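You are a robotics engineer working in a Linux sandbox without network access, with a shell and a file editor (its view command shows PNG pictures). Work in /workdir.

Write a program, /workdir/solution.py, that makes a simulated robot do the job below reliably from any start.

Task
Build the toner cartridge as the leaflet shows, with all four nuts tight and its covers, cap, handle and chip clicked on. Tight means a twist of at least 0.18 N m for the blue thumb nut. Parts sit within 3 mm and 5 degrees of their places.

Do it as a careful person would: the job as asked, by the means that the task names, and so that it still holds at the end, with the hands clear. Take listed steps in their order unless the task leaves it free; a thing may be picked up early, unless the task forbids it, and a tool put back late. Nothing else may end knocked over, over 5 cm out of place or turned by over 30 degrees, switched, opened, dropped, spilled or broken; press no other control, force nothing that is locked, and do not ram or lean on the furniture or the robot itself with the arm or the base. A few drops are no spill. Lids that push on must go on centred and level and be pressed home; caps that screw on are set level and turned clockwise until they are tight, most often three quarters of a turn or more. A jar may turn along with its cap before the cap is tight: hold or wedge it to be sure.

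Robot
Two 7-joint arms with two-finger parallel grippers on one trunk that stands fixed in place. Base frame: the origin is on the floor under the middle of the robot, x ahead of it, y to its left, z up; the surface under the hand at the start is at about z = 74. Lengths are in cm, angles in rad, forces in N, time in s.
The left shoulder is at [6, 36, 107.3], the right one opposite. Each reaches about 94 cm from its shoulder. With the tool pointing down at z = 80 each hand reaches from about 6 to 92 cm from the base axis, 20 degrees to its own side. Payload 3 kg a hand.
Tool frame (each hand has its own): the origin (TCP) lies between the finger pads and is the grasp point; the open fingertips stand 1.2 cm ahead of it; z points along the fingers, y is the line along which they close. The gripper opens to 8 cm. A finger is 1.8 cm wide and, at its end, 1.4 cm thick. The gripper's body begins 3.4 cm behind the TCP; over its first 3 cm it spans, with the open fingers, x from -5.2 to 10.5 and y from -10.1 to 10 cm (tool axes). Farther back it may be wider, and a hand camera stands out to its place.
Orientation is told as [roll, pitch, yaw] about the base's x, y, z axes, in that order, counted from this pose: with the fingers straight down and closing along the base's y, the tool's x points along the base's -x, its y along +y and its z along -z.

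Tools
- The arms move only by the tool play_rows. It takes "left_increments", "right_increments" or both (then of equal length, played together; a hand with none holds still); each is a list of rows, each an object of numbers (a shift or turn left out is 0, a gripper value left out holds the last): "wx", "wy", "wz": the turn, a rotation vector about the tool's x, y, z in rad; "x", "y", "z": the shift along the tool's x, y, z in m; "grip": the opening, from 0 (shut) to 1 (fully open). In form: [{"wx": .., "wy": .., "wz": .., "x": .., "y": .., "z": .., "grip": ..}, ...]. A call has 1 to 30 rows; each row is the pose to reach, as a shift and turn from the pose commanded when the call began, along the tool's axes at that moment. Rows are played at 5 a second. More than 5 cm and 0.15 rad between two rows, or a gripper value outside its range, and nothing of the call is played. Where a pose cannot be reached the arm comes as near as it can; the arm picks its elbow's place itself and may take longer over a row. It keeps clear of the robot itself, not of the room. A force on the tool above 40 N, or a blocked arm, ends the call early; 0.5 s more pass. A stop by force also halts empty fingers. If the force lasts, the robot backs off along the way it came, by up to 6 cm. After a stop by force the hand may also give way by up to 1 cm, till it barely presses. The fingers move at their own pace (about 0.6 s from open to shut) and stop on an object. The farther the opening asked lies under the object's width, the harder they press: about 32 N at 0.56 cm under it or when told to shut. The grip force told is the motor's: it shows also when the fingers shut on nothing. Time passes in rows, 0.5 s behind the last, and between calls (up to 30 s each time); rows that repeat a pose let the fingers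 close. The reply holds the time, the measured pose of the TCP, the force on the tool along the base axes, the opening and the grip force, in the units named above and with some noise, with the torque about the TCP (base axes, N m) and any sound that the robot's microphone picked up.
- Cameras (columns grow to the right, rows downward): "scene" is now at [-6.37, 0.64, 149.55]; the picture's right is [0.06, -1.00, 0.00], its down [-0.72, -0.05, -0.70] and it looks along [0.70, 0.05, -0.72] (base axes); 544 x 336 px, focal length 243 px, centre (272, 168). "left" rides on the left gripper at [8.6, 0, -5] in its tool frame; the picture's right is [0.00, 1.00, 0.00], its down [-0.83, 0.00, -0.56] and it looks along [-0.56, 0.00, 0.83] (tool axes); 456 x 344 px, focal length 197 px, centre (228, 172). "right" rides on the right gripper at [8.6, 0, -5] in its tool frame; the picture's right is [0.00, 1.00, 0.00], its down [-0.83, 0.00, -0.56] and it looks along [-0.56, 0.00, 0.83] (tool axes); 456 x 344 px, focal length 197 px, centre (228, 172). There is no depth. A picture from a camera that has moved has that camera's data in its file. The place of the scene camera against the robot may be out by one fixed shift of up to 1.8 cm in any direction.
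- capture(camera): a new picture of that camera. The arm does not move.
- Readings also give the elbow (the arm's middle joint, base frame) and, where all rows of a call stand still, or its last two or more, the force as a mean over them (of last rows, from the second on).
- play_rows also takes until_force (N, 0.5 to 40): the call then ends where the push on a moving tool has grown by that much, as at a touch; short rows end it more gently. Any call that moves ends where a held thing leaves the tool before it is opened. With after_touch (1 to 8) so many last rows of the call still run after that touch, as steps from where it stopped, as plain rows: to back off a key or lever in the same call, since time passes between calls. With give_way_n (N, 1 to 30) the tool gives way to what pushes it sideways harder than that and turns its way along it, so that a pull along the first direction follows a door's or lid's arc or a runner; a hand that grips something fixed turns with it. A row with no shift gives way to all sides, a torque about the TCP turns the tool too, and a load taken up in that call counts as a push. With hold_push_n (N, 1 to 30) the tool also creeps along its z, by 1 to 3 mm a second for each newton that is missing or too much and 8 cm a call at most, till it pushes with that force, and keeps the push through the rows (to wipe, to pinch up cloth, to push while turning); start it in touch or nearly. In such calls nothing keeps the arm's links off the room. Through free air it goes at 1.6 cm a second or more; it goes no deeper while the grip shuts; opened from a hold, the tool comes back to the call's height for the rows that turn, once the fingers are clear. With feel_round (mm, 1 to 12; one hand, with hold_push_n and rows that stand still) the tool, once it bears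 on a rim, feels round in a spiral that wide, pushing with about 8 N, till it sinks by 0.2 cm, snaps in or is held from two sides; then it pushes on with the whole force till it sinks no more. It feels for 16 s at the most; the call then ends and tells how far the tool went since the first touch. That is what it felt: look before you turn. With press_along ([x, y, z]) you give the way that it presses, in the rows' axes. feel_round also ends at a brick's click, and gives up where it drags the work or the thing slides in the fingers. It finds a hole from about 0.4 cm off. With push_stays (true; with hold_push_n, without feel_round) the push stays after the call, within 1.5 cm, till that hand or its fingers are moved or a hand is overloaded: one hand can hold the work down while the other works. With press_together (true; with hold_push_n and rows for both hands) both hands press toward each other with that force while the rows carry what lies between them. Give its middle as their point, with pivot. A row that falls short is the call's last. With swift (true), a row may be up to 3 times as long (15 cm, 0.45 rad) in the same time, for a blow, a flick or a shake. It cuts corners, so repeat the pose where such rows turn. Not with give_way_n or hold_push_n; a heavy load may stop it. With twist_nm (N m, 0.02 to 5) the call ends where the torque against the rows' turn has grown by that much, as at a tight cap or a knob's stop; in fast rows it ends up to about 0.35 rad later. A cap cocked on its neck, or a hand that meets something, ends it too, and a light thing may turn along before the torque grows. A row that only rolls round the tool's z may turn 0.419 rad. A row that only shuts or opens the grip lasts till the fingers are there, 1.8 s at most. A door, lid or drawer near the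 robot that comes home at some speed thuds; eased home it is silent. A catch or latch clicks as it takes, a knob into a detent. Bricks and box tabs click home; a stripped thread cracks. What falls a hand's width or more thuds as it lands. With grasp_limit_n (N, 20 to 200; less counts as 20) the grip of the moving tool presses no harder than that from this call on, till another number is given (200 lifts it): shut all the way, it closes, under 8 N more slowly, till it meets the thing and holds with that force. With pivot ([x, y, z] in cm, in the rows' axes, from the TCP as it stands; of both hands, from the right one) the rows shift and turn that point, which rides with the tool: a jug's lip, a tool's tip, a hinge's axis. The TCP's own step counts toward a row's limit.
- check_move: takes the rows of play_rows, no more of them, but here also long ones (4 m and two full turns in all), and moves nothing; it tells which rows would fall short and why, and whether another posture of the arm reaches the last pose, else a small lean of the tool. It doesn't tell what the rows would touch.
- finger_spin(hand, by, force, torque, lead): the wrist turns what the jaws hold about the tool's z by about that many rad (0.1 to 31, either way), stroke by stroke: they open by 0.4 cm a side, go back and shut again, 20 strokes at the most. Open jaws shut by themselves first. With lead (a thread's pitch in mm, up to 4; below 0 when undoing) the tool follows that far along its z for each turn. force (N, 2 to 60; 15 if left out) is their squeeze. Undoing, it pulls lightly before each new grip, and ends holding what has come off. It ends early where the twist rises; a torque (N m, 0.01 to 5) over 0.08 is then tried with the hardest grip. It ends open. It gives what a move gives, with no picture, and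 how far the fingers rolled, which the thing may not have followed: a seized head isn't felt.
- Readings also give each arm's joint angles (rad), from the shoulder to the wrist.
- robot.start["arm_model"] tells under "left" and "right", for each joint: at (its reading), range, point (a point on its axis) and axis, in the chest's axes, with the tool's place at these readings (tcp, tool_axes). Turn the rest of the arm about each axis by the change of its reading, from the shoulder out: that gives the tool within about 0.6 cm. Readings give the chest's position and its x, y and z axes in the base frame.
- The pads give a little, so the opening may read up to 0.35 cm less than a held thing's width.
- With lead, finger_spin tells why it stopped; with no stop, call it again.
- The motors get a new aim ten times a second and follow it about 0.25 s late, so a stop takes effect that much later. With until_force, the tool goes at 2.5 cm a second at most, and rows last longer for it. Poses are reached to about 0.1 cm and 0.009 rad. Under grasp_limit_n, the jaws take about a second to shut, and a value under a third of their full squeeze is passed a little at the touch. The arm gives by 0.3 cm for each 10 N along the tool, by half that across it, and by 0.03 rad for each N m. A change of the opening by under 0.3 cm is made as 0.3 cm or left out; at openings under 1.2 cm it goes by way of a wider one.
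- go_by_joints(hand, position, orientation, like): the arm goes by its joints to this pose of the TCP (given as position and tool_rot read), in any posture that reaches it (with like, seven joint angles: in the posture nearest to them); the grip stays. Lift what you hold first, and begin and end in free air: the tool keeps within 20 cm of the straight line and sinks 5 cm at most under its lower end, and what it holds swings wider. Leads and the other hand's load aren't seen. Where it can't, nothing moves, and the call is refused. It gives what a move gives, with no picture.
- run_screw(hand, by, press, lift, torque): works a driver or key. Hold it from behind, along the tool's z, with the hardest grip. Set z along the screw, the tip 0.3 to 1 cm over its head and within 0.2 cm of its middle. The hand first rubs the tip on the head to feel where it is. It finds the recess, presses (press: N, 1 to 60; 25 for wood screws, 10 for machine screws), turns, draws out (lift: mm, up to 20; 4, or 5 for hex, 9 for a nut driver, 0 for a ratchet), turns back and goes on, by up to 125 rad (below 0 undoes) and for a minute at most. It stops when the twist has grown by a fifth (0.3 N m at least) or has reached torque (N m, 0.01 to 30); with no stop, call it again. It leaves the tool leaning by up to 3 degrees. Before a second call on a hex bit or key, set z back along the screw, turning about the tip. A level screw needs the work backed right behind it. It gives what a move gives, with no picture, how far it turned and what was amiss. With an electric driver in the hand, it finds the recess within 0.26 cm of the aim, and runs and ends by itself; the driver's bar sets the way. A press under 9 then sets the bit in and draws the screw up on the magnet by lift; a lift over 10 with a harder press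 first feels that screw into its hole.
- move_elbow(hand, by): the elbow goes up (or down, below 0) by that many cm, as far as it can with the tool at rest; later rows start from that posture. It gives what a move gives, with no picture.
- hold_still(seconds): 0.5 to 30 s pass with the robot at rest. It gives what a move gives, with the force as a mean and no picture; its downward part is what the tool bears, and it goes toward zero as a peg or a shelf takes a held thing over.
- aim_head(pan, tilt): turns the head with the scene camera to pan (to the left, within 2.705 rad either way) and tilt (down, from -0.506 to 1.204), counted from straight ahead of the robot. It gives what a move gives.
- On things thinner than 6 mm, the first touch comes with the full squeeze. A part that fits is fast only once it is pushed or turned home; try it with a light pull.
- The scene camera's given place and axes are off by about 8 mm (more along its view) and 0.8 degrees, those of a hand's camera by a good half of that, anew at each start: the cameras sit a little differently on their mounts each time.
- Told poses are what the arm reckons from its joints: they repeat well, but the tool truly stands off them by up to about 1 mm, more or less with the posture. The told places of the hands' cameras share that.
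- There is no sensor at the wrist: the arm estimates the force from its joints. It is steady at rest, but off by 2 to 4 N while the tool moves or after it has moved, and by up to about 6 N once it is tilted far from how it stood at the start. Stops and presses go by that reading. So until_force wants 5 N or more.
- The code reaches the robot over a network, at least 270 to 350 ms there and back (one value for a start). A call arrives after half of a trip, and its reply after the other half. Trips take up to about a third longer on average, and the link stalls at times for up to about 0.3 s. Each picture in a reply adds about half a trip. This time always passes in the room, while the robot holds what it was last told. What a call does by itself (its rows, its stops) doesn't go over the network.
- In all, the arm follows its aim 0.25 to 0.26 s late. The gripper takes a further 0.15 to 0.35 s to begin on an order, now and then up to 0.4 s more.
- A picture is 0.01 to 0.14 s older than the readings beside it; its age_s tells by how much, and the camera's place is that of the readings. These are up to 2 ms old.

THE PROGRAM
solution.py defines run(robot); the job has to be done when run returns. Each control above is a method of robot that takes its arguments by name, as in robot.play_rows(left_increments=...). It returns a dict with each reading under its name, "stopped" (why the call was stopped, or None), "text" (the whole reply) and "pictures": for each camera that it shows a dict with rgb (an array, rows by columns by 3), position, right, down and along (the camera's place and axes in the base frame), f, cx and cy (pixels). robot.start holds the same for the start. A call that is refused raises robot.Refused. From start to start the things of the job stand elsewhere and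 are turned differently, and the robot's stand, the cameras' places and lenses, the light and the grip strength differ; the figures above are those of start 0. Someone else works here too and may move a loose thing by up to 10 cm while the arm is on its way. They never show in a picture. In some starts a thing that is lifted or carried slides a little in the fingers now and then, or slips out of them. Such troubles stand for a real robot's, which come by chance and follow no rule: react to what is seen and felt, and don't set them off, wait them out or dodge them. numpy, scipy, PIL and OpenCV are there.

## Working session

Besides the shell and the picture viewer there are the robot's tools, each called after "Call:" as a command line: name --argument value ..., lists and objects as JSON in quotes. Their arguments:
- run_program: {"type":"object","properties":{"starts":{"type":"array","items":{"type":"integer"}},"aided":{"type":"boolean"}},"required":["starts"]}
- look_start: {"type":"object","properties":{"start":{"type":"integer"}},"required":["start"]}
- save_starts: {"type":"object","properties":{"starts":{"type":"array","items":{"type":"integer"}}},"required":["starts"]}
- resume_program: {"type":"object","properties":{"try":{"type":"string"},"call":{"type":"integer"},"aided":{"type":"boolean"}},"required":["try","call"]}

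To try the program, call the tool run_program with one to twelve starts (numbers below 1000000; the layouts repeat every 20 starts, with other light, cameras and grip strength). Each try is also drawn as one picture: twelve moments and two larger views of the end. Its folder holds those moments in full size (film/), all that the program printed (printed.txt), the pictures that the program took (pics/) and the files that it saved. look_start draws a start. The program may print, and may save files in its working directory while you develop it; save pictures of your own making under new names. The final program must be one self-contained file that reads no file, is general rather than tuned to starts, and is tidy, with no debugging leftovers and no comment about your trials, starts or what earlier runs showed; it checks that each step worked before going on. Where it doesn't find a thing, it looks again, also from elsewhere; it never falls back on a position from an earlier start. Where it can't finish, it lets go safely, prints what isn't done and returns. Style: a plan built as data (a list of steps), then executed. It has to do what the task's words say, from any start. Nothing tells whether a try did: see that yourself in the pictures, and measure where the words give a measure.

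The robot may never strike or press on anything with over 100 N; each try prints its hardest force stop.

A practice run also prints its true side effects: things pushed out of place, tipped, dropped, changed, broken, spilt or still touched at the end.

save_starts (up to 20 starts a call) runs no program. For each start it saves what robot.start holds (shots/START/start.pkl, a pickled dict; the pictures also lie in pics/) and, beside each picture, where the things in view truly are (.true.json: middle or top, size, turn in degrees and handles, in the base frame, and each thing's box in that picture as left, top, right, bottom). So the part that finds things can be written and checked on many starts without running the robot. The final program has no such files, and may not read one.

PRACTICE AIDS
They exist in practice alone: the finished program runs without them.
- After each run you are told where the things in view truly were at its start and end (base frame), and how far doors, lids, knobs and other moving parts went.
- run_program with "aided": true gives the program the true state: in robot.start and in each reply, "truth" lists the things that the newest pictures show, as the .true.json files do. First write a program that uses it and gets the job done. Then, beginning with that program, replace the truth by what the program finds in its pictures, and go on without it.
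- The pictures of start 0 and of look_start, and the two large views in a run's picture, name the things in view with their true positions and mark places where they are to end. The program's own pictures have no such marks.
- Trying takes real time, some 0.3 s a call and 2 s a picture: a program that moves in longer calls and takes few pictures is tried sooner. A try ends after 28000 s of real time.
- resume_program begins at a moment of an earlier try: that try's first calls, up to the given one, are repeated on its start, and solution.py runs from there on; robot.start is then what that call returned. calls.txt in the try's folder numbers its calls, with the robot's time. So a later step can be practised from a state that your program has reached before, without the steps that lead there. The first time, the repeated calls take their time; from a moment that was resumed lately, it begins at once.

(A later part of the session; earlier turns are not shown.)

```bash
cd /workdir; cat src/10_geometry* src/20_shapes* src/30_fit*
```

```text
"""Builds the toner cartridge of the leaflet with two arms.

Every thing is known by its shape and colours and is found in the pictures of the hand cameras.
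PLAN, at the end, lists the steps. Lengths are in cm, angles in rad; a pose is a 4 x 4 matrix.
"""
import contextlib
import functools
import itertools
import math
from dataclasses import dataclass
from typing import Callable, NamedTuple

import cv2
import numpy as np
from scipy import ndimage
from scipy.spatial import cKDTree
from scipy.spatial.transform import Rotation

# ---------------------------------------------------------------- poses

X, Y, Z = np.eye(3)
HALF = math.pi / 2
RANDOM = np.random.default_rng(0)


def unit(v):
    return v / np.maximum(np.linalg.norm(v, axis=-1, keepdims=True), 1e-9)


def wrap(angle):
    return (angle + math.pi) % (2 * math.pi) - math.pi


def pose(at=(0, 0, 0), turn=np.eye(3)):
    """One pose, or many if given many places or turns."""
    at, turn = np.asarray(at, float), np.asarray(turn, float)
    out = np.tile(np.eye(4), np.broadcast_shapes(at.shape[:-1], turn.shape[:-2]) + (1, 1))
    out[..., :3, 3], out[..., :3, :3] = at, turn
    return out


def shift(x=0.0, y=0.0, z=0.0):
    return pose((x, y, z))


def spin(vector):
    return pose(turn=Rotation.from_rotvec(vector).as_matrix())


def flat(x, y, z, yaw=0.0):
    return shift(x, y, z) @ spin(Z * yaw)


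def inverse(frame):
    return np.linalg.inv(frame)


def apply(frame, points):
    return np.asarray(points, float) @ frame[:3, :3].T + frame[:3, 3]


def apply_each(frames, points):
    """The same points in each of many frames."""
    return points @ frames[:, :3, :3].transpose(0, 2, 1) + frames[:, None, :3, 3]


def twist(frame):
    """Shift and rotation vector of a pose."""
    return np.r_[frame[:3, 3], Rotation.from_matrix(frame[:3, :3]).as_rotvec()]


def untwist(six):
    return pose(six[..., :3]) @ spin(six[..., 3:])


def heading(frame):
    return math.atan2(frame[1, 0], frame[0, 0])


def turn_between(a, b):
    """The shortest turn that takes direction a to direction b."""
    return spin(unit(np.cross(a, b)) * math.acos(np.clip(np.dot(a, b), -1, 1)))


def slant(frame):
    """Angle between a pose's z and the vertical."""
    return np.arccos(np.clip(frame[..., 2, 2], -1, 1))


def apart(a, b):
    """Distance and angle between two poses."""
    trace = (a[..., :3, :3] * b[..., :3, :3]).sum((-2, -1))
    return np.linalg.norm(a[..., :3, 3] - b[..., :3, 3], axis=-1), np.arccos(np.clip((trace - 1) / 2, -1, 1))


def alike(a, b, distance, angle):
    gap, turn = apart(a, b)
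    return (gap < distance) & (turn < angle)


def spaced(low, high, step):
    count = max(1, int(round((high - low) / step)))
    return low + (np.arange(count) + 0.5) * (high - low) / count


def grid(*axes):
    return np.stack(np.meshgrid(*axes, indexing="ij"), -1).reshape(-1, len(axes))


def some(count, total):
    """So many indices, spread evenly over a total."""
    return np.linspace(0, total - 1, count).round().astype(int)


# ---------------------------------------------------------------- shapes

# Each paint: two tints (log red / green, log blue / green) between which it lies, how far it
# strays from them, and the range of its log brightness.
PALETTE = {
    "slate": ((-0.07, 0.045), (-0.05, 0.025), 0.025, 3.9, 5.3),
    "black": ((0.01, -0.01), (0.13, -0.17), 0.032, 0.0, 4.5),
    "grey": ((0.0, 0.0), (0.02, -0.02), 0.02, 4.15, 5.0),
    "white": ((0.025, -0.04), (0.055, -0.11), 0.028, 4.6, 6.0),
    "cream": ((0.05, -0.11), (0.085, -0.17), 0.025, 4.3, 5.6),
    "brown": ((0.25, -0.38), (0.36, -0.56), 0.04, 4.0, 5.1),
    "yellow": ((0.1, -0.45), (0.16, -0.95), 0.05, 4.0, 5.5),
    "teal": ((-0.3, -0.04), (-0.9, -0.08), 0.05, 3.5, 5.2),
    "orange": ((0.45, -0.42), (0.66, -0.95), 0.06, 3.8, 5.4),
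    "blue": ((-0.22, 0.25), (-0.5, 0.5), 0.05, 3.4, 5.3),
    "red": ((0.55, -0.08), (1.1, -0.18), 0.08, 3.3, 5.2),
    "green": ((-0.25, -0.38), (-0.46, -0.72), 0.06, 3.5, 5.3),
    "circuit": ((-0.25, -0.2), (0.15, -0.6), 0.1, 2.5, 4.8),
}
PAINTS = list(PALETTE)
DIRECTIONS = np.array([(math.sqrt(1 - z * z) * math.cos(2.4 * i), math.sqrt(1 - z * z) * math.sin(2.4 * i), z)
                       for i, z in enumerate(spaced(-1, 1, 2 / 64))])


class Shape:
    """A thing made of boxes and rods along its axes.

    lines holds the edges that show in pictures (point, direction); skin holds points of its
    surface (point, index of the paint there).
    """

    def __init__(self, paint="black", step=0.5):
        self.paint, self.step = paint, step
        self.boxes, self.rods = np.zeros((0, 2, 3)), []
        self.lines, self.skin = np.zeros((0, 6)), np.zeros((0, 4))
        self.sketches = {}

    def line(self, a, b):
        way = unit(np.subtract(b, a, dtype=float))
        points = a + np.outer(spaced(0, math.dist(a, b), self.step), way)
        self.lines = np.r_[self.lines, np.c_[points, np.tile(way, (len(points), 1))]]
        return self

    def loop(self, xs, ys, zs):
        """The edges of a rectangle: one of the three is a number, the others are ranges."""
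        corners = grid(*[np.atleast_1d(v) for v in (xs, ys, zs)])
        for a, b in ((0, 1), (1, 3), (3, 2), (2, 0)):
            self.line(corners[a], corners[b])
        return self

    def circle(self, centre, axis, radius):
        along, u, v = np.roll(np.eye(3), -axis, 0)
        angles = spaced(0, 2 * math.pi, min(self.step / radius, 0.5))[:, None]
        out = u * np.cos(angles) + v * np.sin(angles)
        return np.c_[centre + radius * out, np.cross(along, out)]

    def ring(self, centre, axis, radius):
        self.lines = np.r_[self.lines, self.circle(centre, axis, radius)]
        return self

    def coat(self, points, paint):
        self.skin = np.r_[self.skin, np.c_[points, np.full(len(points), PAINTS.index(paint or self.paint))]]

    def label(self, xs, ys, zs, paint):
        """A rectangle of another paint on one of the faces."""
        low, high = np.array([(np.min(v), np.max(v)) for v in (xs, ys, zs)]).T
        under = ((self.skin[:, :3] > low - 0.05) & (self.skin[:, :3] < high + 0.05)).all(1)
        self.skin[under, 3] = PAINTS.index(paint)
        return self.loop(xs, ys, zs)

    def box(self, xs, ys, zs, edges="all", paint=None):
        spans = xs, ys, zs = sorted(xs), sorted(ys), sorted(zs)
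        self.boxes = np.r_[self.boxes, np.array(spans, float).T[None]]
        for face in range(3):
            self.coat(grid(*[span if i == face else spaced(*span, self.step) for i, span in enumerate(spans)]), paint)
        if edges:
            self.loop(xs, ys, zs[1])
        if edges == "all":
            self.loop(xs, ys, zs[0])
            for x, y in itertools.product(xs, ys):
                self.line((x, y, zs[0]), (x, y, zs[1]))
        return self

    def rod(self, centre, axis, span, radius, rims=(0, 1), outlined=True, paint=None):
        centre, along = np.array(centre, float), np.eye(3)[axis]
        self.rods.append((centre, axis, sorted(span), radius, outlined))
        hoops = [(station, radius) for station in spaced(*sorted(span), self.step)]
        for station, size in hoops + list(itertools.product(span, spaced(0, radius, self.step))):
            self.coat(self.circle(centre + along * station, axis, size)[:, :3], paint)
        for end in rims:
            self.ring(centre + along * span[end], axis, radius)
        return self

    def add(self, other, frame):
        """Joins another shape to this one; the frame turns it by quarter turns about z only."""
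        turn = frame[:3, :3].round()
        self.boxes = np.r_[self.boxes, np.sort(apply(frame, other.boxes), axis=1)]
        for centre, axis, span, radius, outlined in other.rods:
            along = turn[:, axis]
            self.rods.append((apply(frame, centre), int(np.abs(along).argmax()),
                              sorted(np.multiply(span, along.sum())), radius, outlined))
        self.lines = np.r_[self.lines, np.c_[apply(frame, other.lines[:, :3]), other.lines[:, 3:] @ turn.T]]
        self.skin = np.r_[self.skin, np.c_[apply(frame, other.skin[:, :3]), other.skin[:, 3]]]
        return self

    def edges(self, eye):
        """Edge points and their directions, with the outlines of the rods as seen from eye."""
        lines = [self.lines]
        for centre, axis, span, radius, outlined in self.rods:
            along = np.eye(3)[axis]
            out = (eye - centre) * (1 - along)
            near = min(radius / max(np.linalg.norm(out), 1e-6), 1.0)
            stations = centre + np.outer(spaced(*span, self.step), along)
            for side in (-1, 1) if outlined else ():
                rim = near * unit(out) + side * math.sqrt(1 - near ** 2) * np.cross(along, unit(out))
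                lines.append(np.c_[stations + radius * rim, np.tile(along, (len(stations), 1))])
        return np.hsplit(np.concatenate(lines), 2)

    def hides(self, eye, points, grow=-0.03):
        """Which of the points lie behind this shape as seen from eye."""
        rays = points - eye
        rays = np.where(np.abs(rays) < 1e-9, 1e-9, rays)
        a = (self.boxes[:, 0] - grow - eye).T[..., None] / rays.T[:, None]
        b = (self.boxes[:, 1] + grow - eye).T[..., None] / rays.T[:, None]
        enter, leave = np.minimum(a, b).max(0), np.maximum(a, b).min(0)
        hidden = ((enter < leave) & (enter < 1) & (leave > 0)).any(0)
        for centre, axis, span, radius, _ in self.rods:
            across = 1 - np.eye(3)[axis]
            start, way = (eye - centre) * across, rays * across
            square = (way ** 2).sum(1) + 1e-12
            middle = -(way @ start) / square
            half = np.sqrt(np.maximum(middle ** 2 - (start @ start - (radius + grow) ** 2) / square, 0))
            ends = (centre[axis] + np.array([[span[0] - grow], [span[1] + grow]]) - eye[axis]) / rays[:, axis]
            enter, leave = np.maximum(middle - half, ends.min(0)), np.minimum(middle + half, ends.max(0))
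            hidden |= (enter < leave) & (enter < 1) & (leave > 0)
        return hidden

    def distance(self, points):
        """How far each point is from this shape; below zero inside it."""
        middles, halves = self.boxes.mean(1), (self.boxes[:, 1] - self.boxes[:, 0]) / 2
        gaps = [np.abs(points.T[:, None] - middles.T[..., None]) - halves.T[..., None]]
        for centre, axis, span, radius, _ in self.rods:
            offset = np.roll((points - centre).T, -axis, 0)
            axial = np.abs(offset[0] - (span[0] + span[1]) / 2) - (span[1] - span[0]) / 2
            gaps.append(np.array([np.hypot(offset[1], offset[2]) - radius, axial, np.minimum(axial, 0)])[:, None])
        gaps = np.concatenate(gaps, 1)
        return (np.sqrt((np.maximum(gaps, 0) ** 2).sum(0)) + np.minimum(gaps.max(0), 0)).min(0)

    def corners(self):
        """The corners of its boxes and points on the rims of its rods."""
        rims = [self.circle(centre + np.eye(3)[axis] * end, axis, radius)[:, :3]
                for centre, axis, span, radius, _ in self.rods for end in span]
        return np.concatenate([grid(*box.T) for box in self.boxes] + rims)

    def middle(self):
        return (self.corners.min(0) + self.corners.max(0)) / 2

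    def radius(self):
        return float(np.linalg.norm(np.ptp(self.corners, axis=0))) / 2

    def lowest(self, frames):
        """The height of its lowest point, at one pose or at many."""
        return (frames[..., 2, :3] @ self.corners.T).min(-1) + frames[..., 2, 3]

    def sketch(self, direction, count=64):
        """The shape as seen from one of DIRECTIONS.

        Gives points on its skin with their paints, points on its edges with their directions, and
        points just outside its outline.
        """
        if direction not in self.sketches:
            view = DIRECTIONS[direction]
            eye = self.middle + 60 * view
            skin = self.skin[RANDOM.permutation(len(self.skin))[:12 * count]]
            skin = skin[~self.hides(eye, skin[:, :3])]
            around = 0.4 * self.step * unit(np.cross(view, DIRECTIONS[some(6, 64)] + 0.01))
            inner = np.all([self.hides(eye, eye + 2 * (skin[:, :3] + off - eye), 0) for off in around], axis=0)
            skin = skin[inner] if inner.sum() > 8 else skin
            points, ways = self.edges(eye)
            shown = ~self.hides(eye, points) & (np.abs(ways @ view) < 0.95)
            points, ways = points[shown], ways[shown]
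            rarity = (np.abs(ways @ ways[some(40, len(ways))].T) > 0.9).sum(1).clip(2) ** -0.6
            drawn = np.searchsorted(np.cumsum(rarity), spaced(0, rarity.sum(), rarity.sum() / (3 * count)))
            points, ways = points[drawn], ways[drawn]
            across = unit(np.cross(ways, view)) * min(1.2 * self.step, 0.6)
            halo = np.r_[points + across, points - across]
            halo = halo[~self.hides(eye, eye + 2 * (halo - eye), 0.5 * min(self.step, 0.5))]
            edges = some(count, len(points))
            self.sketches[direction] = np.c_[skin[some(count, len(skin))], points[edges], ways[edges],
                                             halo[some(count, len(halo))]].astype(np.float32)
        return self.sketches[direction]


# ---------------------------------------------------------------- the things

TABLE, TABLE_EDGE, PLATE, RAIL, NOTCH, TIP = 74.0, 46.0, 0.58, 1.5, 2.6, 1.22
WALL, END_WALL = 3.6, 3.8
STUD_X, PIN_X, HOPPER_X = -2.34, 7.05, -5.27
SLOTS = {"auger": (-5.245, 1.6), "supply": (-0.437, 1.67), "developer": (1.463, 2.06),
         "drum": (3.815, 1.9), "charge": (5.765, 2.46)}


def housing_shape():
    """x points to the rear, y to the left; the origin is under the middle of the box."""
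    shape = Shape().box((-7.84, 7.84), (-14, 14), (0.06, 0.3), edges=None).loop((-7.84, 7.84), (-14, 14), 0.06)
    for xs in ((-7.84, -7.27), (-3.23, -1.49), (6.88, 7.84)):
        shape.box(xs, (-12.6, 12.6), (0, WALL - 0.03), edges="top")
    cuts = [-7.84] + [x + side for x, _ in SLOTS.values() for side in (-0.345, 0.345)] + [7.84]
    for side in (-1, 1):
        ys = (side * 12.6, side * 14)
        for front, rear in zip(cuts[::2], cuts[1::2]):
            shape.box((front, rear), ys, (0, END_WALL - 0.2), edges=None)
            shape.box((front + 0.185 * (front > -7), rear - 0.185 * (rear < 7)), ys, (3.5, END_WALL), edges="top")
        for x in cuts:
            shape.line((x, ys[1], 0 if abs(x) > 7 else 2.4), (x, ys[1], END_WALL - 0.2))
        for x, bottom in SLOTS.values():
            shape.box((x - 0.345, x + 0.345), ys, (0, bottom), edges=None)
        shape.box((2.3, 2.9), (side * 12.15, side * 12.6), (0, WALL), edges=None)
        for x, y, top, radius in ((STUD_X, 6.2, 5.45, 0.3), (STUD_X, 13.3, 5.9, 0.3),
                                  (PIN_X, 13.3, 4.65, 0.25), (7.3, 9, 4.0, 0.25)):
            shape.rod((x, side * y, 0), 2, (WALL, top), radius, (), False, "white" if top > 5 else None)
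< truncated lines 339-370 >
...).ring((6.2, 0, 0.58), 2, 0.335)


def guard_shape():
    shape = Shape("orange", 0.4).box((-12.2, 12.2), (-2.64, 2.64), (0, 0.26), edges="top")
    shape.box((-2.97, 2.97), (-0.3, 0.2), (0.26, 1.95))
    return shape.ring((-9, 2.09, 0.26), 2, 0.29).ring((9, 2.09, 0.26), 2, 0.29)


def nut_shape():
    shape = Shape("blue", 0.2).rod((0, 0, 0), 2, (0.5, 1.5), 1.3).rod((0, 0, 0), 2, (0, 0.5), 0.7, rims=(0,))
    return shape.ring((0, 0, 1.5), 2, 0.31).ring((0, 0, 0), 2, 0.31)


def cap_shape():
    return Shape("red", 0.2).rod((0, 0, 0), 2, (0, 1.42), 1.29).ring((0, 0, 0), 2, 0.95)


def chip_shape():
    shape = Shape("cream", 0.2).box((-1.29, 1.29), (-0.56, 0.56), (0, 1.48))
    shape.label((-1.12, 1.12), (-0.43, 0.43), 1.48, "circuit").loop((-0.72, 0.72), (-0.19, 0.19), 0)
    return shape.label((-0.95, -0.48), (-0.28, 0.28), 1.48, "yellow").label((0.48, 0.95), (-0.28, 0.28), 1.48, "yellow")


def handle_shape():
    shape = Shape("green", 0.3).box((-3.55, 3.55), (-0.74, 0.74), (2.05, 2.75))
    for side in (-1, 1):
        shape.box((side * 2.4, side * 3.58), (-0.78, 0.78), (0, 2.05))
    return shape


def mat_shape():
    return Shape("slate", 0.7).box((-5.47, 5.47), (-14, 14), (0.03, PLATE))


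def tray_shape():
    """Its short rails carry the bearing bars."""
    shape = Shape("slate", 0.8).box((-15.97, 15.97), (-13.46, 13.46), (0.03, PLATE))
    for x in (-7, 7):
        shape.box((x - 0.38, x + 0.38), (-12.95, 12.95), (PLATE, RAIL), edges="top")
    for x in (-12.5, -3.5, 3.5, 12.5):
        shape.box((x - 0.38, x + 0.38), (-12.35, -9.2), (PLATE, RAIL), edges="top")
    return shape


def rack_shape():
    shape = Shape("slate", 0.8).box((-15.96, 15.96), (-13.42, 13.42), (0.03, PLATE))
    for x in (-13.2, 13.2):
        shape.box((x - 0.4, x + 0.4), (-12.8, 12.8), (PLATE, 2.9), edges="top")
    return shape


def leaflet_shape():
    """A board wider than the leaflet, to keep clear of."""
    return Shape("white", 2.0).box((0, 0.6), (-32, 32), (0, 30), edges=None)


def pads_shape(opening):
    """The edges of the finger pads that show clearly in their own hand's camera, in the tool frame."""
    shape = Shape(step=0.1)
    for side in (-1, 1):
        outer = side * (opening / 2 + 0.932)
        shape.line((0.87, outer, -0.2), (0.87, outer, 0.88))
        shape.line((0.87, outer - side * 0.08, 1.01), (0.87, outer - side * 0.68, 1.01))
        shape.line((-0.63, outer - side * 0.28, -0.61), (-0.63, outer - side * 0.88, -0.61))
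    return shape


@functools.lru_cache(maxsize=None)
def hand_shape(opening, whole=True):
    """A hand with its camera and wrist, or only what that camera sees of it, in the tool frame."""
    shape = Shape("black", 1.0).box((-2.1, 2.1), (-10.3, 10.3), (-5.5, -3.3))
    for side in (-1, 1):
        inner = side * opening / 2
        shape.box((-0.9, 0.9), (inner, inner + side * 1.4), (-0.6, TIP), edges=None)
        shape.box((-1.0, 1.0), (inner + side * 0.8, inner + side * 2.0), (-1.4, -0.6), edges=None)
        shape.box((-1.1, 1.1), (inner + side * 0.8, inner + side * 2.6), (-3.6, -1.4), edges=None)
    if whole:
        shape.box((-2.1, 2.1), (-10.3, 10.3), (-10.5, -5.5)).box((-5.35, 0), (-1.8, 1.8), (-8.5, -4.45))
        shape.box((2, 11.15), (-1.5, 1.5), (-8.5, -4.75)).rod((0, 0, 0), 2, (-26, -10.5), 5.2, rims=())
    return shape


# ---------------------------------------------------------------- fitting shapes to pictures

def tints(rgb):
    """log red / green, log blue / green and log brightness of each pixel."""
    logs = np.log(cv2.GaussianBlur(np.asarray(rgb, np.float32), (0, 0), 0.7) + 8)
    return np.stack([logs[..., 0] - logs[..., 1], logs[..., 2] - logs[..., 1], logs.mean(-1)], -1)


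def colour_cast(rgb):
    """How far a camera's colours are off, judged by the slate-blue plates beside the wooden table."""
    slate, wood = np.array([-0.06, 0.038, 4.77]), np.array([0.18, -0.28])
    values = tints(rgb).reshape(-1, 3)
    values = values[values[:, 2] > 4.2]
    counts = np.histogram2d(values[:, 0], values[:, 1], 160, [(-0.8, 0.8)] * 2)[0]
    casts = grid(*[np.arange(-0.22, 0.225, 0.01)] * 2)
    support = [ndimage.gaussian_filter(counts, blur)[tuple(((casts + tint + 0.8) * 100).astype(int).T)]
               for tint, blur in ((slate[:2], 1.5), (wood, 4))]
    plates = np.linalg.norm(values[:, :2] - slate[:2] - casts[np.argmax(support[0] * support[1])], axis=1) < 0.04
    return np.median(values[plates], axis=0) - slate if plates.any() else np.zeros(3)


class Picture:
    """A picture, the pose of its camera (right, down, along), and the hands (shape, pose) in front of it."""

    def __init__(self, data, camera, cast, hands):
        self.camera, self.cast, self.hands = camera, cast, hands
        self.focal, self.middle = data["f"], np.array([data["cx"], data["cy"]])
        self.rgb = np.asarray(data["rgb"], np.float32)
        self.size = np.array(self.rgb.shape[1::-1])
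        self.maps = {}

    @property
    def eye(self):
        return self.camera[:3, 3]

    def project(self, points):
        local = (points - self.eye) @ self.camera[:3, :3]
        return self.middle + self.focal * local[..., :2] / np.maximum(local[..., 2:], 1e-3)

    def inside(self, pixels, border=3):
        return ((pixels > border) & (pixels < self.size - border)).all(-1)

    def shows(self, points, others=()):
        """Which points are in the picture and not behind a hand or another body."""
        shown = self.inside(self.project(points))
        for shape, frame in self.hands + list(others):
            back = inverse(frame)
            shown[shown] = ~shape.hides(apply(back, self.eye), apply(back, points[shown]), 0.08)
        return shown

    def sample(self, pixels, image=None):
        """Values of the picture, or of an image of its size, at these pixels."""
        image = self.rgb if image is None else image
        spots = pixels.reshape(-1, 2).astype(np.float32) - 0.5
        padded = np.resize(spots, (-(-max(len(spots), 1) // 512) * 512, 2)).reshape(-1, 512, 2)
        values = cv2.remap(image, padded, None, cv2.INTER_LINEAR, borderMode=cv2.BORDER_REPLICATE)
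        return values.reshape((-1,) + image.shape[2:])[:len(spots)].reshape(pixels.shape[:-1] + image.shape[2:])

    def evidence(self, blur):
        """For each pixel, spread by blur: how like each paint it is, the doubled angle of the edge
        there (two values), and whether it is free of the hands."""
        if not self.maps:
            tint = tints(self.rgb) - np.float32(self.cast)
            maps = []
            for a, b, stray, darkest, lightest in PALETTE.values():
                way, off = np.float32(b) - np.float32(a), tint[..., :2] - np.float32(a)
                off -= np.clip(off @ way / (way @ way), 0, 1)[..., None] * way
                shade = np.maximum(np.maximum(darkest - tint[..., 2], tint[..., 2] - lightest), 0)
                maps.append(1 / (1 + ((off ** 2).sum(-1) / (1.5 * stray) ** 2 + (shade / 0.15) ** 2) ** 2))
            smooth = cv2.GaussianBlur(np.sqrt(self.rgb + 10), (0, 0), 0.8)
            gx, gy = (cv2.Sobel(smooth, cv2.CV_32F, *order) / 8 for order in ((1, 0), (0, 1)))
            xx, yy, xy = (gx * gx).sum(2), (gy * gy).sum(2), (gx * gy).sum(2)
            maps += [(xx - yy) / (xx + yy + 0.15), 2 * xy / (xx + yy + 0.15)]
            self.maps[0] = np.stack(maps, -1).astype(np.float32)
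        if blur not in self.maps:
            free = np.zeros(self.rgb.shape[:2], np.float32)
            free[2:-2, 2:-2] = 1
            for shape, frame in self.hands:
                for box in shape.boxes:
                    corners = apply(frame, grid(*box.T))
                    if ((corners - self.eye) @ self.camera[:3, 2] > 1).all():
                        cv2.fillConvexPoly(free, cv2.convexHull(self.project(corners).astype(np.int32)), 0)
            spread = cv2.GaussianBlur(self.maps[0], (0, 0), blur)
            spread[..., -2:] *= math.hypot(1, blur / 1.5)
            self.maps[blur] = np.dstack([spread, free])
        return self.maps[blur]

    def rate(self, shape, frames, blur=0.7, skip=1):
        """How well the shape at each of the poses explains the picture, and how much of it is in view."""
        maps = self.evidence(blur).reshape(-1, len(PAINTS) + 3)
        local = (inverse(self.camera) @ frames).astype(np.float32)
        turns, places = local[:, :3, :3].transpose(0, 2, 1), local[:, None, :3, 3]
        eyes = -(turns @ places.transpose(0, 2, 1))[..., 0] - shape.middle
        used, index = np.unique((eyes @ DIRECTIONS.T).argmax(1), return_inverse=True)
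        sketch = np.array([shape.sketch(direction)[::skip] for direction in used])[index]

        def spots(points):
            seen = points @ turns + places
            flat_part = seen[..., :2] / np.maximum(seen[..., 2:], 1)
            pixels = np.clip(flat_part * self.focal + np.float32(self.middle), 0, self.size - 1).astype(int)
            return pixels[..., 1] * self.size[0] + pixels[..., 0], flat_part

        (skin, _), (edge, rays), (halo, _) = spots(sketch[..., :3]), spots(sketch[..., 4:7]), spots(sketch[..., 10:])
        ways = sketch[..., 7:10] @ turns
        dx, dy = np.moveaxis(unit(ways[..., :2] - rays * ways[..., 2:]), -1, 0)
        along_edge = np.maximum(maps[edge, -3] * (dy * dy - dx * dx) - maps[edge, -2] * 2 * dx * dy, -0.2)
        merit = ((maps[skin, sketch[..., 3].astype(int)] - 0.3) * maps[skin, -1]
                 + (0.1 - 0.6 * maps[halo, PAINTS.index(shape.paint)]) * maps[halo, -1]
                 + (along_edge - 0.2) * maps[edge, -1])
        return merit.mean(1), maps[skin, -1].mean(1)

    def edges_of(self, shape, frame, others=()):
        """The edge points of a body that should show, their pixels and the normals there."""
        eye = apply(inverse(frame), self.eye)
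        points, tangents = shape.edges(eye)
        keep = self.inside(self.project(apply(frame, points)))
        keep[keep] = ~shape.hides(eye, points[keep])
        keep[keep] = self.shows(apply(frame, points[keep]), others)
        return self.traced(apply(frame, points[keep]), tangents[keep] @ frame[:3, :3].T)

    def traced(self, points, tangents):
        """The edge points that are not seen end on, their pixels and the normals there."""
        across = np.linalg.norm(np.cross(unit(points - self.eye), tangents), axis=1) > 0.25
        points, tangents = points[across], tangents[across]
        pixels = self.project(points)
        return points, pixels, unit(self.project(points + 0.01 * tangents) - pixels)[:, ::-1] * [1, -1]

    def nearest_edges(self, pixels, normals, reach):
        """For each pixel, how far along its normal the likeliest edge lies, and its strength."""
        steps = np.arange(-reach - 1.0, reach + 1.01, 0.5)
        spots = pixels[:, None] + normals[:, None] * steps[:, None]
        sideways = (normals[:, ::-1] * [1, -1])[:, None]
        profile = sum(self.sample(spots + sideways * side) for side in (-0.8, 0, 0.8)) / 3
        slope = np.linalg.norm(ndimage.gaussian_filter1d(profile, 1.0, axis=1, order=1), axis=2) * 2
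        left, centre, right = slope[:, :-2], slope[:, 1:-1], slope[:, 2:]
        peak = (centre > left) & (centre >= right) & (centre > 0.2 * slope.max(1, keepdims=True))
        merit = peak * np.sqrt(centre) * np.exp(-(steps[1:-1] / reach) ** 2)
        rows, best = np.arange(len(pixels)), merit.argmax(1)
        a, b, c = left[rows, best], centre[rows, best], right[rows, best]
        offset = steps[1:-1][best] + 0.25 * (a - c) / np.minimum(a - 2 * b + c, -1e-6)
        found = merit[rows, best] > 0
        return np.where(found, offset, reach), b * found


@dataclass(eq=False)
class Body:
    """A shape at a pose. play: how far a fit may shift and turn it along its own axes."""
    shape: Shape
    frame: np.ndarray
    play: tuple = (1e-4,) * 6
    name: str = ""
    match: float = 0.0
    rating: float = 0.0

    @property
    def centre(self):
        return apply(self.frame, self.shape.middle)

    @property
    def merit(self):
        return self.match + self.rating


def fit(pictures, bodies, others=(), reaches=(3, 2, 1.5, 1.5), camera_play=(1e-5,) * 6, marks=None):
    """Moves the bodies until their edges lie on those in the pictures.

    Sets each body's match, the share of its edge points that lie on an edge. With some play the
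    camera is corrected too, and that correction is returned; marks are edges fixed to its hand.
    """
    weights = 1 / np.concatenate([body.play for body in bodies] + [camera_play]) ** 2
    state = np.zeros(len(weights))
    frames, cameras = [body.frame for body in bodies], [picture.camera for picture in pictures]
    for reach in reaches:
        rows, errors, strengths, owners = [], [], [], []
        for picture, i in itertools.product(pictures, range(-1 if marks else 0, len(bodies))):
            if i < 0:
                frame = picture.hands[0][1]
                edges = picture.traced(apply(frame, marks.lines[:, :3]), marks.lines[:, 3:] @ frame[:3, :3].T)
            else:
                frame, rest = bodies[i].frame, [(b.shape, b.frame) for b in bodies if b is not bodies[i]]
                edges = picture.edges_of(bodies[i].shape, frame, rest + list(others))
            points, pixels, normals = edges
            error, strength = picture.nearest_edges(pixels, normals, reach)
            local = (points - picture.eye) @ picture.camera[:3, :3]
            pull = np.c_[normals, -(normals * local[:, :2]).sum(1) / local[:, 2]] * picture.focal / local[:, 2:]
            row = np.zeros((len(points), len(state)))
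            row[:, -6:] = -np.c_[pull, np.cross(local, pull)]
            if i >= 0:
                pull = pull @ picture.camera[:3, :3].T @ frame[:3, :3]
                row[:, 6 * i:6 * i + 6] = np.c_[pull, np.cross(apply(inverse(frame), points), pull)]
            rows.append(row)
            errors.append(error)
            strengths.append(strength)
            owners.append(np.full(len(points), i))
        rows, errors, strengths, owners = map(np.concatenate, (rows, errors, strengths, owners))
        trust = strengths ** 2 / (strengths ** 2 + 8.0 ** 2)
        step = np.zeros(len(state))
        for scale in (0.6, 0.4, 0.3, 0.3):
            weight = trust / (1 + ((errors - rows @ step) / (scale * reach)) ** 2) ** 2
            normal = rows.T @ (rows * weight[:, None]) + np.diag(weights)
            step = np.linalg.solve(normal, rows.T @ (weight * errors) - weights * state)
        state += step
        for i, body in enumerate(bodies):
            body.frame = frames[i] @ untwist(state[6 * i:6 * i + 6])
        for picture, camera in zip(pictures, cameras):
            picture.camera = camera @ untwist(state[-6:])
    on_edge = (strengths > 4) * np.exp(-((errors - rows @ step) / 0.9) ** 2)
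    for i, body in enumerate(bodies):
        body.match = float(on_edge[owners == i].sum() / max((owners == i).sum(), 12))
    return untwist(state[-6:])
```

```bash
cd /workdir; sed -n 1,45p src/20_shapes.py; cat src/40_kinds.py src/45_search.py
```

```text
# ---------------------------------------------------------------- the things

TABLE, TABLE_EDGE, PLATE, RAIL, NOTCH, TIP = 74.0, 46.0, 0.58, 1.5, 2.6, 1.22
WALL, END_WALL = 3.6, 3.8
STUD_X, PIN_X, HOPPER_X = -2.34, 7.05, -5.27
SLOTS = {"auger": (-5.245, 1.6), "supply": (-0.437, 1.67), "developer": (1.463, 2.06),
         "drum": (3.815, 1.9), "charge": (5.765, 2.46)}


def housing_shape():
    """x points to the rear, y to the left; the origin is under the middle of the box."""
    shape = Shape().box((-7.84, 7.84), (-14, 14), (0.06, 0.3), edges=None).loop((-7.84, 7.84), (-14, 14), 0.06)
    for xs in ((-7.84, -7.27), (-3.23, -1.49), (6.88, 7.84)):
        shape.box(xs, (-12.6, 12.6), (0, WALL - 0.03), edges="top")
    cuts = [-7.84] + [x + side for x, _ in SLOTS.values() for side in (-0.345, 0.345)] + [7.84]
    for side in (-1, 1):
        ys = (side * 12.6, side * 14)
        for front, rear in zip(cuts[::2], cuts[1::2]):
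            shape.box((front, rear), ys, (0, END_WALL - 0.2), edges=None)
            shape.box((front + 0.185 * (front > -7), rear - 0.185 * (rear < 7)), ys, (3.5, END_WALL), edges="top")
        for x in cuts:
            shape.line((x, ys[1], 0 if abs(x) > 7 else 2.4), (x, ys[1], END_WALL - 0.2))
        for x, bottom in SLOTS.values():
            shape.box((x - 0.345, x + 0.345), ys, (0, bottom), edges=None)
        shape.box((2.3, 2.9), (side * 12.15, side * 12.6), (0, WALL), edges=None)
        for x, y, top, radius in ((STUD_X, 6.2, 5.45, 0.3), (STUD_X, 13.3, 5.9, 0.3),
                                  (PIN_X, 13.3, 4.65, 0.25), (7.3, 9, 4.0, 0.25)):
            shape.rod((x, side * y, 0), 2, (WALL, top), radius, (), False, "white" if top > 5 else None)
    shape.box((-9.43, -7.84), (7.85, 11.2), (0.06, 1.53)).box((-8.9, -8.56), (8.84, 10.22), (1.53, 2.3), edges=None)
    return shape.label(-7.84, (-8.8, 0.3), (0.75, 3.1), "white")


def roller_shape(paint, radius):
    """A roller along x, with a collar and an axle at each end."""
    shape = Shape(paint).rod((0, 0, 0), 0, (-11.85, 11.85), radius, (0, 1) if radius > 0.5 else ())
    for side in (-1, 1):
        shape.rod((0, 0, 0), 0, (side * 11.85, side * 12.5), min(radius, 0.5), rims=(1,), paint="white")
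        shape.rod((0, 0, 0), 0, (side * 12.5, side * 13.85), 0.3, rims=(1,), paint="white")
    return shape


def bar_shape():
    shape = Shape("white", 0.3).box((-7.55, 7.55), (-0.7, 0.7), (0, 0.79))


# ---------------------------------------------------------------- kinds of things, and how to hold them

DOWNWARD = pose(turn=np.diag([-1.0, 1.0, -1.0]))
ABOUT_FACE = spin(Z * math.pi)
UPRIGHT, ON_SIDE, OTHER_SIDE, UPSIDE_DOWN, ON_END = X * 0, X * HALF, X * -HALF, X * math.pi, Y * HALF


def tool_at(at, yaw=0.0, pitch=0.0):
    """A tool that points down; pitch lifts its camera."""
    return flat(*at, yaw) @ spin(Y * pitch) @ DOWNWARD


@dataclass(eq=False)
class Grip:
    """The tool's pose in a part's frame, how wide the part is there, and how poor a hold it is."""
    frame: np.ndarray
    width: float
    cost: float

    @property
    def to_take(self):
        return min(self.width + 1.4, 8.0)

    @property
    def to_leave(self):
        return max(self.width + 0.6, 1.5)


def from_above(x, y, tips, yaws, width, cost=0.0):
    """Grips on an upright part, with the fingertips down to the given height."""
    return [Grip(tool_at((x, y, tips + TIP * math.cos(pitch) + 0.9 * abs(math.sin(pitch))), yaw, pitch), width,
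                 cost + abs(pitch)) for yaw in yaws for pitch in np.arange(-4, 7) / 10]


def all_round(closing, width, across, heights, cost=0.0):
    """Grips from every side on a small part; the fingers close along its x or y on a face of the given extent."""
    spans = [[0], spaced(-across / 2, across / 2, 0.15)]
    face = grid(spans[closing], spans[1 - closing], spaced(*heights, 0.15))
    yaws = np.array([0, math.pi]) + (HALF if closing == 0 else 0)
    offsets = pose(grid([-0.7, -0.4, 0, 0.4, 0.7], [0], [0, -0.25, -0.5, -0.75, -1.0]))
    frames = np.concatenate([tool_at(face.mean(0), yaw, pitch) @ offsets
                             for yaw in yaws for pitch in np.arange(-24, 24) * math.pi / 24])
    on_pad = np.einsum("gij,pj->gpi", inverse(frames)[:, [0, 2]], np.c_[face, np.ones(len(face))])
    cover = (np.abs(on_pad - [0, 0.25]) < 0.85).all(2).mean(1)
    cover = cover / cover.max() - 0.3 * np.abs(on_pad[..., 0].mean(1))
    return [Grip(frame, width, cost + 1 - share) for frame, share in zip(frames, cover) if share > 0.2]


@dataclass(eq=False)
class Kind:
    """What is known of a kind of thing.

    level: how high above the table its lowest point is likely to be. rests: the turns in which it
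    may lie. round_axis: an axis about which it may turn unseen. twin: whether it is the same when
    turned end for end. mistaken: a half turn after which it only looks much the same. dots: dark
    spots on its top that tell these two poses apart. sway: the tilt from which it still falls back
    upright.
    """
    shape: Shape
    level: float
    grips: list = ()
    rests: tuple = (UPRIGHT,)
    round_axis: int = None
    twin: bool = True
    mistaken: np.ndarray = None
    dots: tuple = ()
    sway: float = 0.4

    @property
    def small(self):
        return self.shape.radius < 5

    def lying(self, rest):
        """Its pose in one of its rests, with its middle over the origin and its lowest point there."""
        turned = spin(rest) @ shift(*-self.shape.middle)
        return shift(z=-self.shape.lowest(turned)) @ turned

    def at_rest(self, frame):
        """The pose, tipped into the nearest of its rests."""
        up, ups = frame[2, :3], spin(np.array(self.rests))[:, 2, :3]
        if self.round_axis is not None:
            along, parts = np.eye(3)[self.round_axis], ups[:, self.round_axis]
            ups = np.outer(parts, along) + np.outer(np.sqrt(1 - parts ** 2), unit(up * (1 - along)))
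        middle = shift(*self.shape.middle)
        return frame @ middle @ turn_between(ups[(ups @ up).argmax()], up) @ inverse(middle)

    def is_resting(self, frame):
        return bool(alike(frame, self.at_rest(frame), 1, 0.003))

    def play(self, shifts, turns):
        play = np.r_[np.ones(3) * shifts, np.ones(3) * turns]
        if self.round_axis is not None:
            play[3 + self.round_axis] = 1e-4
        return play

    def same_as(self, frame):
        """The poses that can't be told from this one."""
        if self.round_axis == 2:
            level = math.atan2(frame[2, 1], frame[2, 0]) + HALF
            return frame @ spin(np.outer(level + np.arange(24) * math.pi / 12, Z))
        frames = np.array([frame, frame @ ABOUT_FACE] if self.twin else [frame])
        if self.round_axis == 0:
            rolls = np.arange(-3, 4) / 10
            return np.concatenate([f @ spin(np.outer(rolls - math.atan2(f[2, 1], f[2, 2]), X)) for f in frames])
        return frames

    def off(self, frame, goal):
        """How far a thing is from a goal, and by what angle it is turned from it."""
        error = inverse(goal) @ frame
        distance = np.linalg.norm(apply(error, self.shape.middle) - self.shape.middle)
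        if self.round_axis is None:
            return distance, apart(self.same_as(error), np.eye(4))[1].min()
        along = error[self.round_axis, self.round_axis]
        return distance, math.acos(min(abs(along) if self.round_axis == 0 else along, 1))

    def travel(self, frame, goal):
        """About how far the ends of a thing move between two poses."""
        distance, angle = self.off(frame, goal)
        return distance + angle * self.shape.radius


def spare_grips(xs, tips, width):
    """Grips across a long part, for when the usual ones can't be had."""
    return [grip for x in xs for grip in from_above(x, 0, tips, [0], width, 1.5 + 0.1 * abs(x) + 0.5 * (x > 0))]


def lying_grips(z, width, half):
    """Grips on the top and the foot of a small part that lies on its side, to move it to a freer place."""
    return [Grip(shift(z=z) @ spin(-rest) @ grip.frame, width, grip.cost + 1)
            for rest in (ON_SIDE, OTHER_SIDE) for grip in from_above(0, 0, 0.15 - half, (0, math.pi), width)]


def roller_kind(paint, radius, core=None):
    """The auger is held by its flights and seen by its core."""
    grips = from_above(-4.4, 0, -0.45, [0], 2 * radius) + spare_grips((-9, -7, -2, 0, 4, 8), -0.45, 2 * radius)
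    return Kind(roller_shape(paint, core or radius), NOTCH - (core or radius), grips, round_axis=0)


LENGTHWISE, CROSSWISE = (-HALF, HALF), (0, math.pi)
KINDS = {
    "mat": Kind(mat_shape(), 0.03),
    "rack": Kind(rack_shape(), 0.03),
    "tray": Kind(tray_shape(), 0.03),
    "housing": Kind(housing_shape(), 0.0, from_above(-7.55, 0, 2.2, LENGTHWISE, 0.57),
                    twin=False, mistaken=ABOUT_FACE),
    "auger": roller_kind("white", 1.05, 0.455),
    "supply": roller_kind("yellow", 0.8),
    "developer": roller_kind("black", 1.0),
    "charge": roller_kind("grey", 0.65),
    "drum": roller_kind("teal", 1.2),
    "bar": Kind(bar_shape(), RAIL, from_above(3.2, 0, 0.15, [0], 1.4) + from_above(0.8, 0, 0.15, CROSSWISE, 1.4, 0.4)
                + spare_grips((-5.5, 5.2), 0.15, 1.4),
                twin=False, mistaken=ABOUT_FACE, dots=((-2.65, 0, 0.79), (6.74, 0, 0.79))),
    "lid": Kind(lid_shape(), RAIL, from_above(0, 0, 0.92, LENGTHWISE, 6.4), twin=False, mistaken=ABOUT_FACE),
    "metering": Kind(metering_shape(), RAIL, from_above(0, 0, 0.24, CROSSWISE, 1.4)
                     + spare_grips((-9.5, -3.5, 3.5, 9.5), 0.24, 1.4), twin=False, mistaken=ABOUT_FACE),
    "guard": Kind(guard_shape(), RAIL,
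                  from_above(0, -0.05, 0.45, LENGTHWISE, 5.94) + from_above(0, -0.05, 0.45, CROSSWISE, 0.5, 0.3),
                  twin=False, mistaken=ABOUT_FACE, dots=((-9, 2.09, 0.26), (9, 2.09, 0.26))),
    "nut": Kind(nut_shape(), 0.4, all_round(0, 2.6, 0.9, (0.5, 1.5)) + lying_grips(0.75, 1.5, 1.3),
                (UPRIGHT, X * 0.69, ON_SIDE, UPSIDE_DOWN), round_axis=2),
    "cap": Kind(cap_shape(), 0.4, all_round(0, 2.58, 0.9, (0, 1.42)) + lying_grips(0.71, 1.42, 1.29),
                (UPRIGHT, X * 0.35, ON_SIDE, UPSIDE_DOWN), round_axis=2),
    "chip": Kind(chip_shape(), 0.4,
                 all_round(0, 2.58, 1.12, (0, 1.48)) + all_round(1, 1.12, 2.58, (0, 1.48))
                 + lying_grips(0.74, 1.48, 0.56), (UPRIGHT, ON_SIDE, OTHER_SIDE, UPSIDE_DOWN, ON_END),
                 mistaken=spin(UPSIDE_DOWN), dots=((0, 0, 1.48),)),
    "handle": Kind(handle_shape(), 0.4,
                   from_above(0, 0, 1.3, CROSSWISE, 1.48) + all_round(0, 7.16, 1.56, (0.6, 2.75))
                   + lying_grips(2.4, 0.7, 0.78), (UPRIGHT, ON_SIDE, OTHER_SIDE, UPSIDE_DOWN), sway=0.2),
}


# ---------------------------------------------------------------- searching pictures for things

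def guesses(pictures, kind, shape, spots, levels, vacant, count=40):
    """The likeliest poses of a thing that lies on one of the levels, over one of the spots (x, y)."""
    paint, radius = PAINTS.index(shape.paint), shape.radius
    own = shape.skin[shape.skin[:, 3] == paint, :3]
    anchor = np.r_[own[np.linalg.norm(own - shape.middle, axis=1).argmin()], 1]
    yaws = spaced(0, math.pi if kind.twin and len(kind.rests) == 1 else 2 * math.pi, np.clip(1.2 / radius, 0.1, 0.5))
    turned = np.concatenate([spin(np.outer(yaws, Z)) @ kind.lying(rest) for rest in kind.rests])
    turned[:, :2, 3] -= (turned @ anchor)[:, :2]
    blur, least = (10, 0.05) if shape.paint == "slate" else (1.2, 0.3)
    seeds = []
    for level in levels:
        points = np.c_[spots, np.full(len(spots), TABLE + level + (turned @ anchor)[:, 2].mean())]
        seen = np.array([p.sample(p.project(points), p.evidence(blur)[..., [paint, -1]]) for p in pictures])
        likely = (seen[..., 0] * seen[..., 1]).sum(0) >= least * seen[..., 1].sum(0)
        likely &= seen[..., 1].any(0) | (radius > 12) & np.any([p.inside(p.project(points)) for p in pictures], 0)
        seeds += [(x, y, TABLE + level) for x, y in spots[likely]]
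    if not seeds:
        return np.zeros((0, 4, 4))
    frames = (pose(RANDOM.permutation(seeds)[:30000 // len(turned)])[:, None] @ turned).reshape(-1, 4, 4)
    frames = frames[np.argsort(-sum(picture.rate(shape, frames, 2.5, skip=3)[0] for picture in pictures))[:3000]]
    cells = np.c_[frames[:, :2, 3] / min(radius, 2.5), 2 * frames[:, :3, 0], 1.4 * frames[:, :3, 2]].round()
    frames = frames[np.sort(np.unique(cells, axis=0, return_index=True)[1])]
    return frames[vacant(frames)][:count]


def rating(pictures, shape, frames, blur=0.7):
    """The mean rating of poses over the pictures, each counted by how much of the shape it shows."""
    merits, shares = np.array([picture.rate(shape, frames, blur) for picture in pictures]).transpose(1, 0, 2)
    return merits.sum(0) / np.maximum(shares.sum(0).max(), 1)


def improve(pictures, shape, frames, play, vacant=None, level=False, rounds=14):
    """Lets each guess wander, by ever smaller steps, to where it rates best; gives the best first.

    A level guess turns only about the vertical.
    """
    centre = shift(*shape.middle)
    for i in range(rounds):
        if not len(frames):
            break
        scale, blur = 0.1 ** (i / rounds), (2.5, 1.2, 0.7)[3 * i // rounds]
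        steps = RANDOM.normal(size=(len(frames), 32, 6)) * (RANDOM.random((len(frames), 32, 6)) < 0.45)
        steps[:, 0] = 0
        steps[..., 3:] = steps[..., 3:4] * frames[:, None, 2, :3] * play[3:].max() if level else steps[..., 3:] * play[3:]
        steps[..., :3] *= play[:3]
        tries = np.repeat(frames, 32, 0) @ centre @ untwist(steps.reshape(-1, 6) * scale) @ inverse(centre)
        merits = rating(pictures, shape, tries, blur).reshape(-1, 32)
        order = np.argsort(-merits.max(1))[:max(8, int(0.85 * len(frames)))]
        frames = tries.reshape(-1, 32, 4, 4)[order, merits.argmax(1)[order]]
        frames = frames[vacant(frames)] if vacant else frames
    return frames


def judged(pictures, shape, frame, play, others, level=False):
    """A Body fitted to the pictures from this pose, with its match and rating."""
    play = np.minimum(play, np.repeat((0.4, 0.15), 3))
    if level:
        play[3:] = np.maximum(play[3:] * np.abs(frame[2, :3]), 1e-4)
    body = Body(shape, frame, play)
    fit(pictures, [body], others)
    body.rating = rating(pictures, shape, body.frame[None])[0]
    return body


def pick_out(pictures, shape, frames, play, others, vacant=None, level=False):
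    """Improves guessed poses, and fits the best few that differ."""
    distinct = []
    for frame in improve(pictures, shape, frames, play, vacant, level):
        if len(distinct) < 4 and not any(alike(frame, other, 0.25, 0.08) for other in distinct):
            distinct.append(frame)
    return [judged(pictures, shape, frame, play, others, level) for frame in distinct]


def likeliest(pictures, kind, bodies, play, others):
    """The best of the bodies. One that lies in none of its rests has to be clearly better than one
    that does, and much better if there is nothing near it to lean on."""
    best = best_of(bodies)
    if best is None:
        return None
    resting = [body for body in bodies if kind.is_resting(body.frame)]
    if best not in resting:
        resting += pick_out(pictures, best.shape, np.array([kind.at_rest(best.frame)] * 8), play, others, level=True)
    props = np.concatenate([np.zeros((0, 3))] + [apply(frame, shape.lines[:, :3]) for shape, frame in others])
    props = props[props[:, 2] > best.shape.lowest(best.frame) + 0.2]
    leans = best.shape.distance(apply(inverse(best.frame), props)).min(initial=9) < 0.7
    return best_of(resting) if best_of(resting).merit + (0.1 if leans else 0.6) > best.merit else best


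def best_of(bodies):
    return max(filter(None, bodies), key=lambda body: body.merit, default=None)


def right_way_round(pictures, kind, body, others):
    """The body, or the pose that it is easily mistaken for, if that explains the pictures better."""
    if body is None or kind.mistaken is None:
        return body
    middle = shift(*body.shape.middle)
    turned = body.frame @ middle @ kind.mistaken @ inverse(middle)
    if kind.dots and dots_seen(pictures, kind, turned) <= dots_seen(pictures, kind, body.frame):
        return body
    level = kind.is_resting(body.frame)
    found = pick_out(pictures, body.shape, np.array([turned] * 12), 2 * body.play, others, level=level)
    return best_of(found + [judged(pictures, body.shape, turned, body.play, others, level) if kind.dots else body])


def dots_seen(pictures, kind, frame):
    """Above zero if the places of a thing's dots are clearly darker than their surroundings."""
    total = 0.0
    for picture, dot in itertools.product(pictures, kind.dots):
        points = apply(frame, dot + np.outer([0, -0.6, 0.6], X))
        if picture.shows(points).all() and unit(picture.eye - points[0]) @ frame[:3, 2] > 0.15:
            light = np.log(picture.sample(picture.project(points)) + 8)[:, 0]
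            total += light[1:].mean() - light[0] - 0.2
    return total
```

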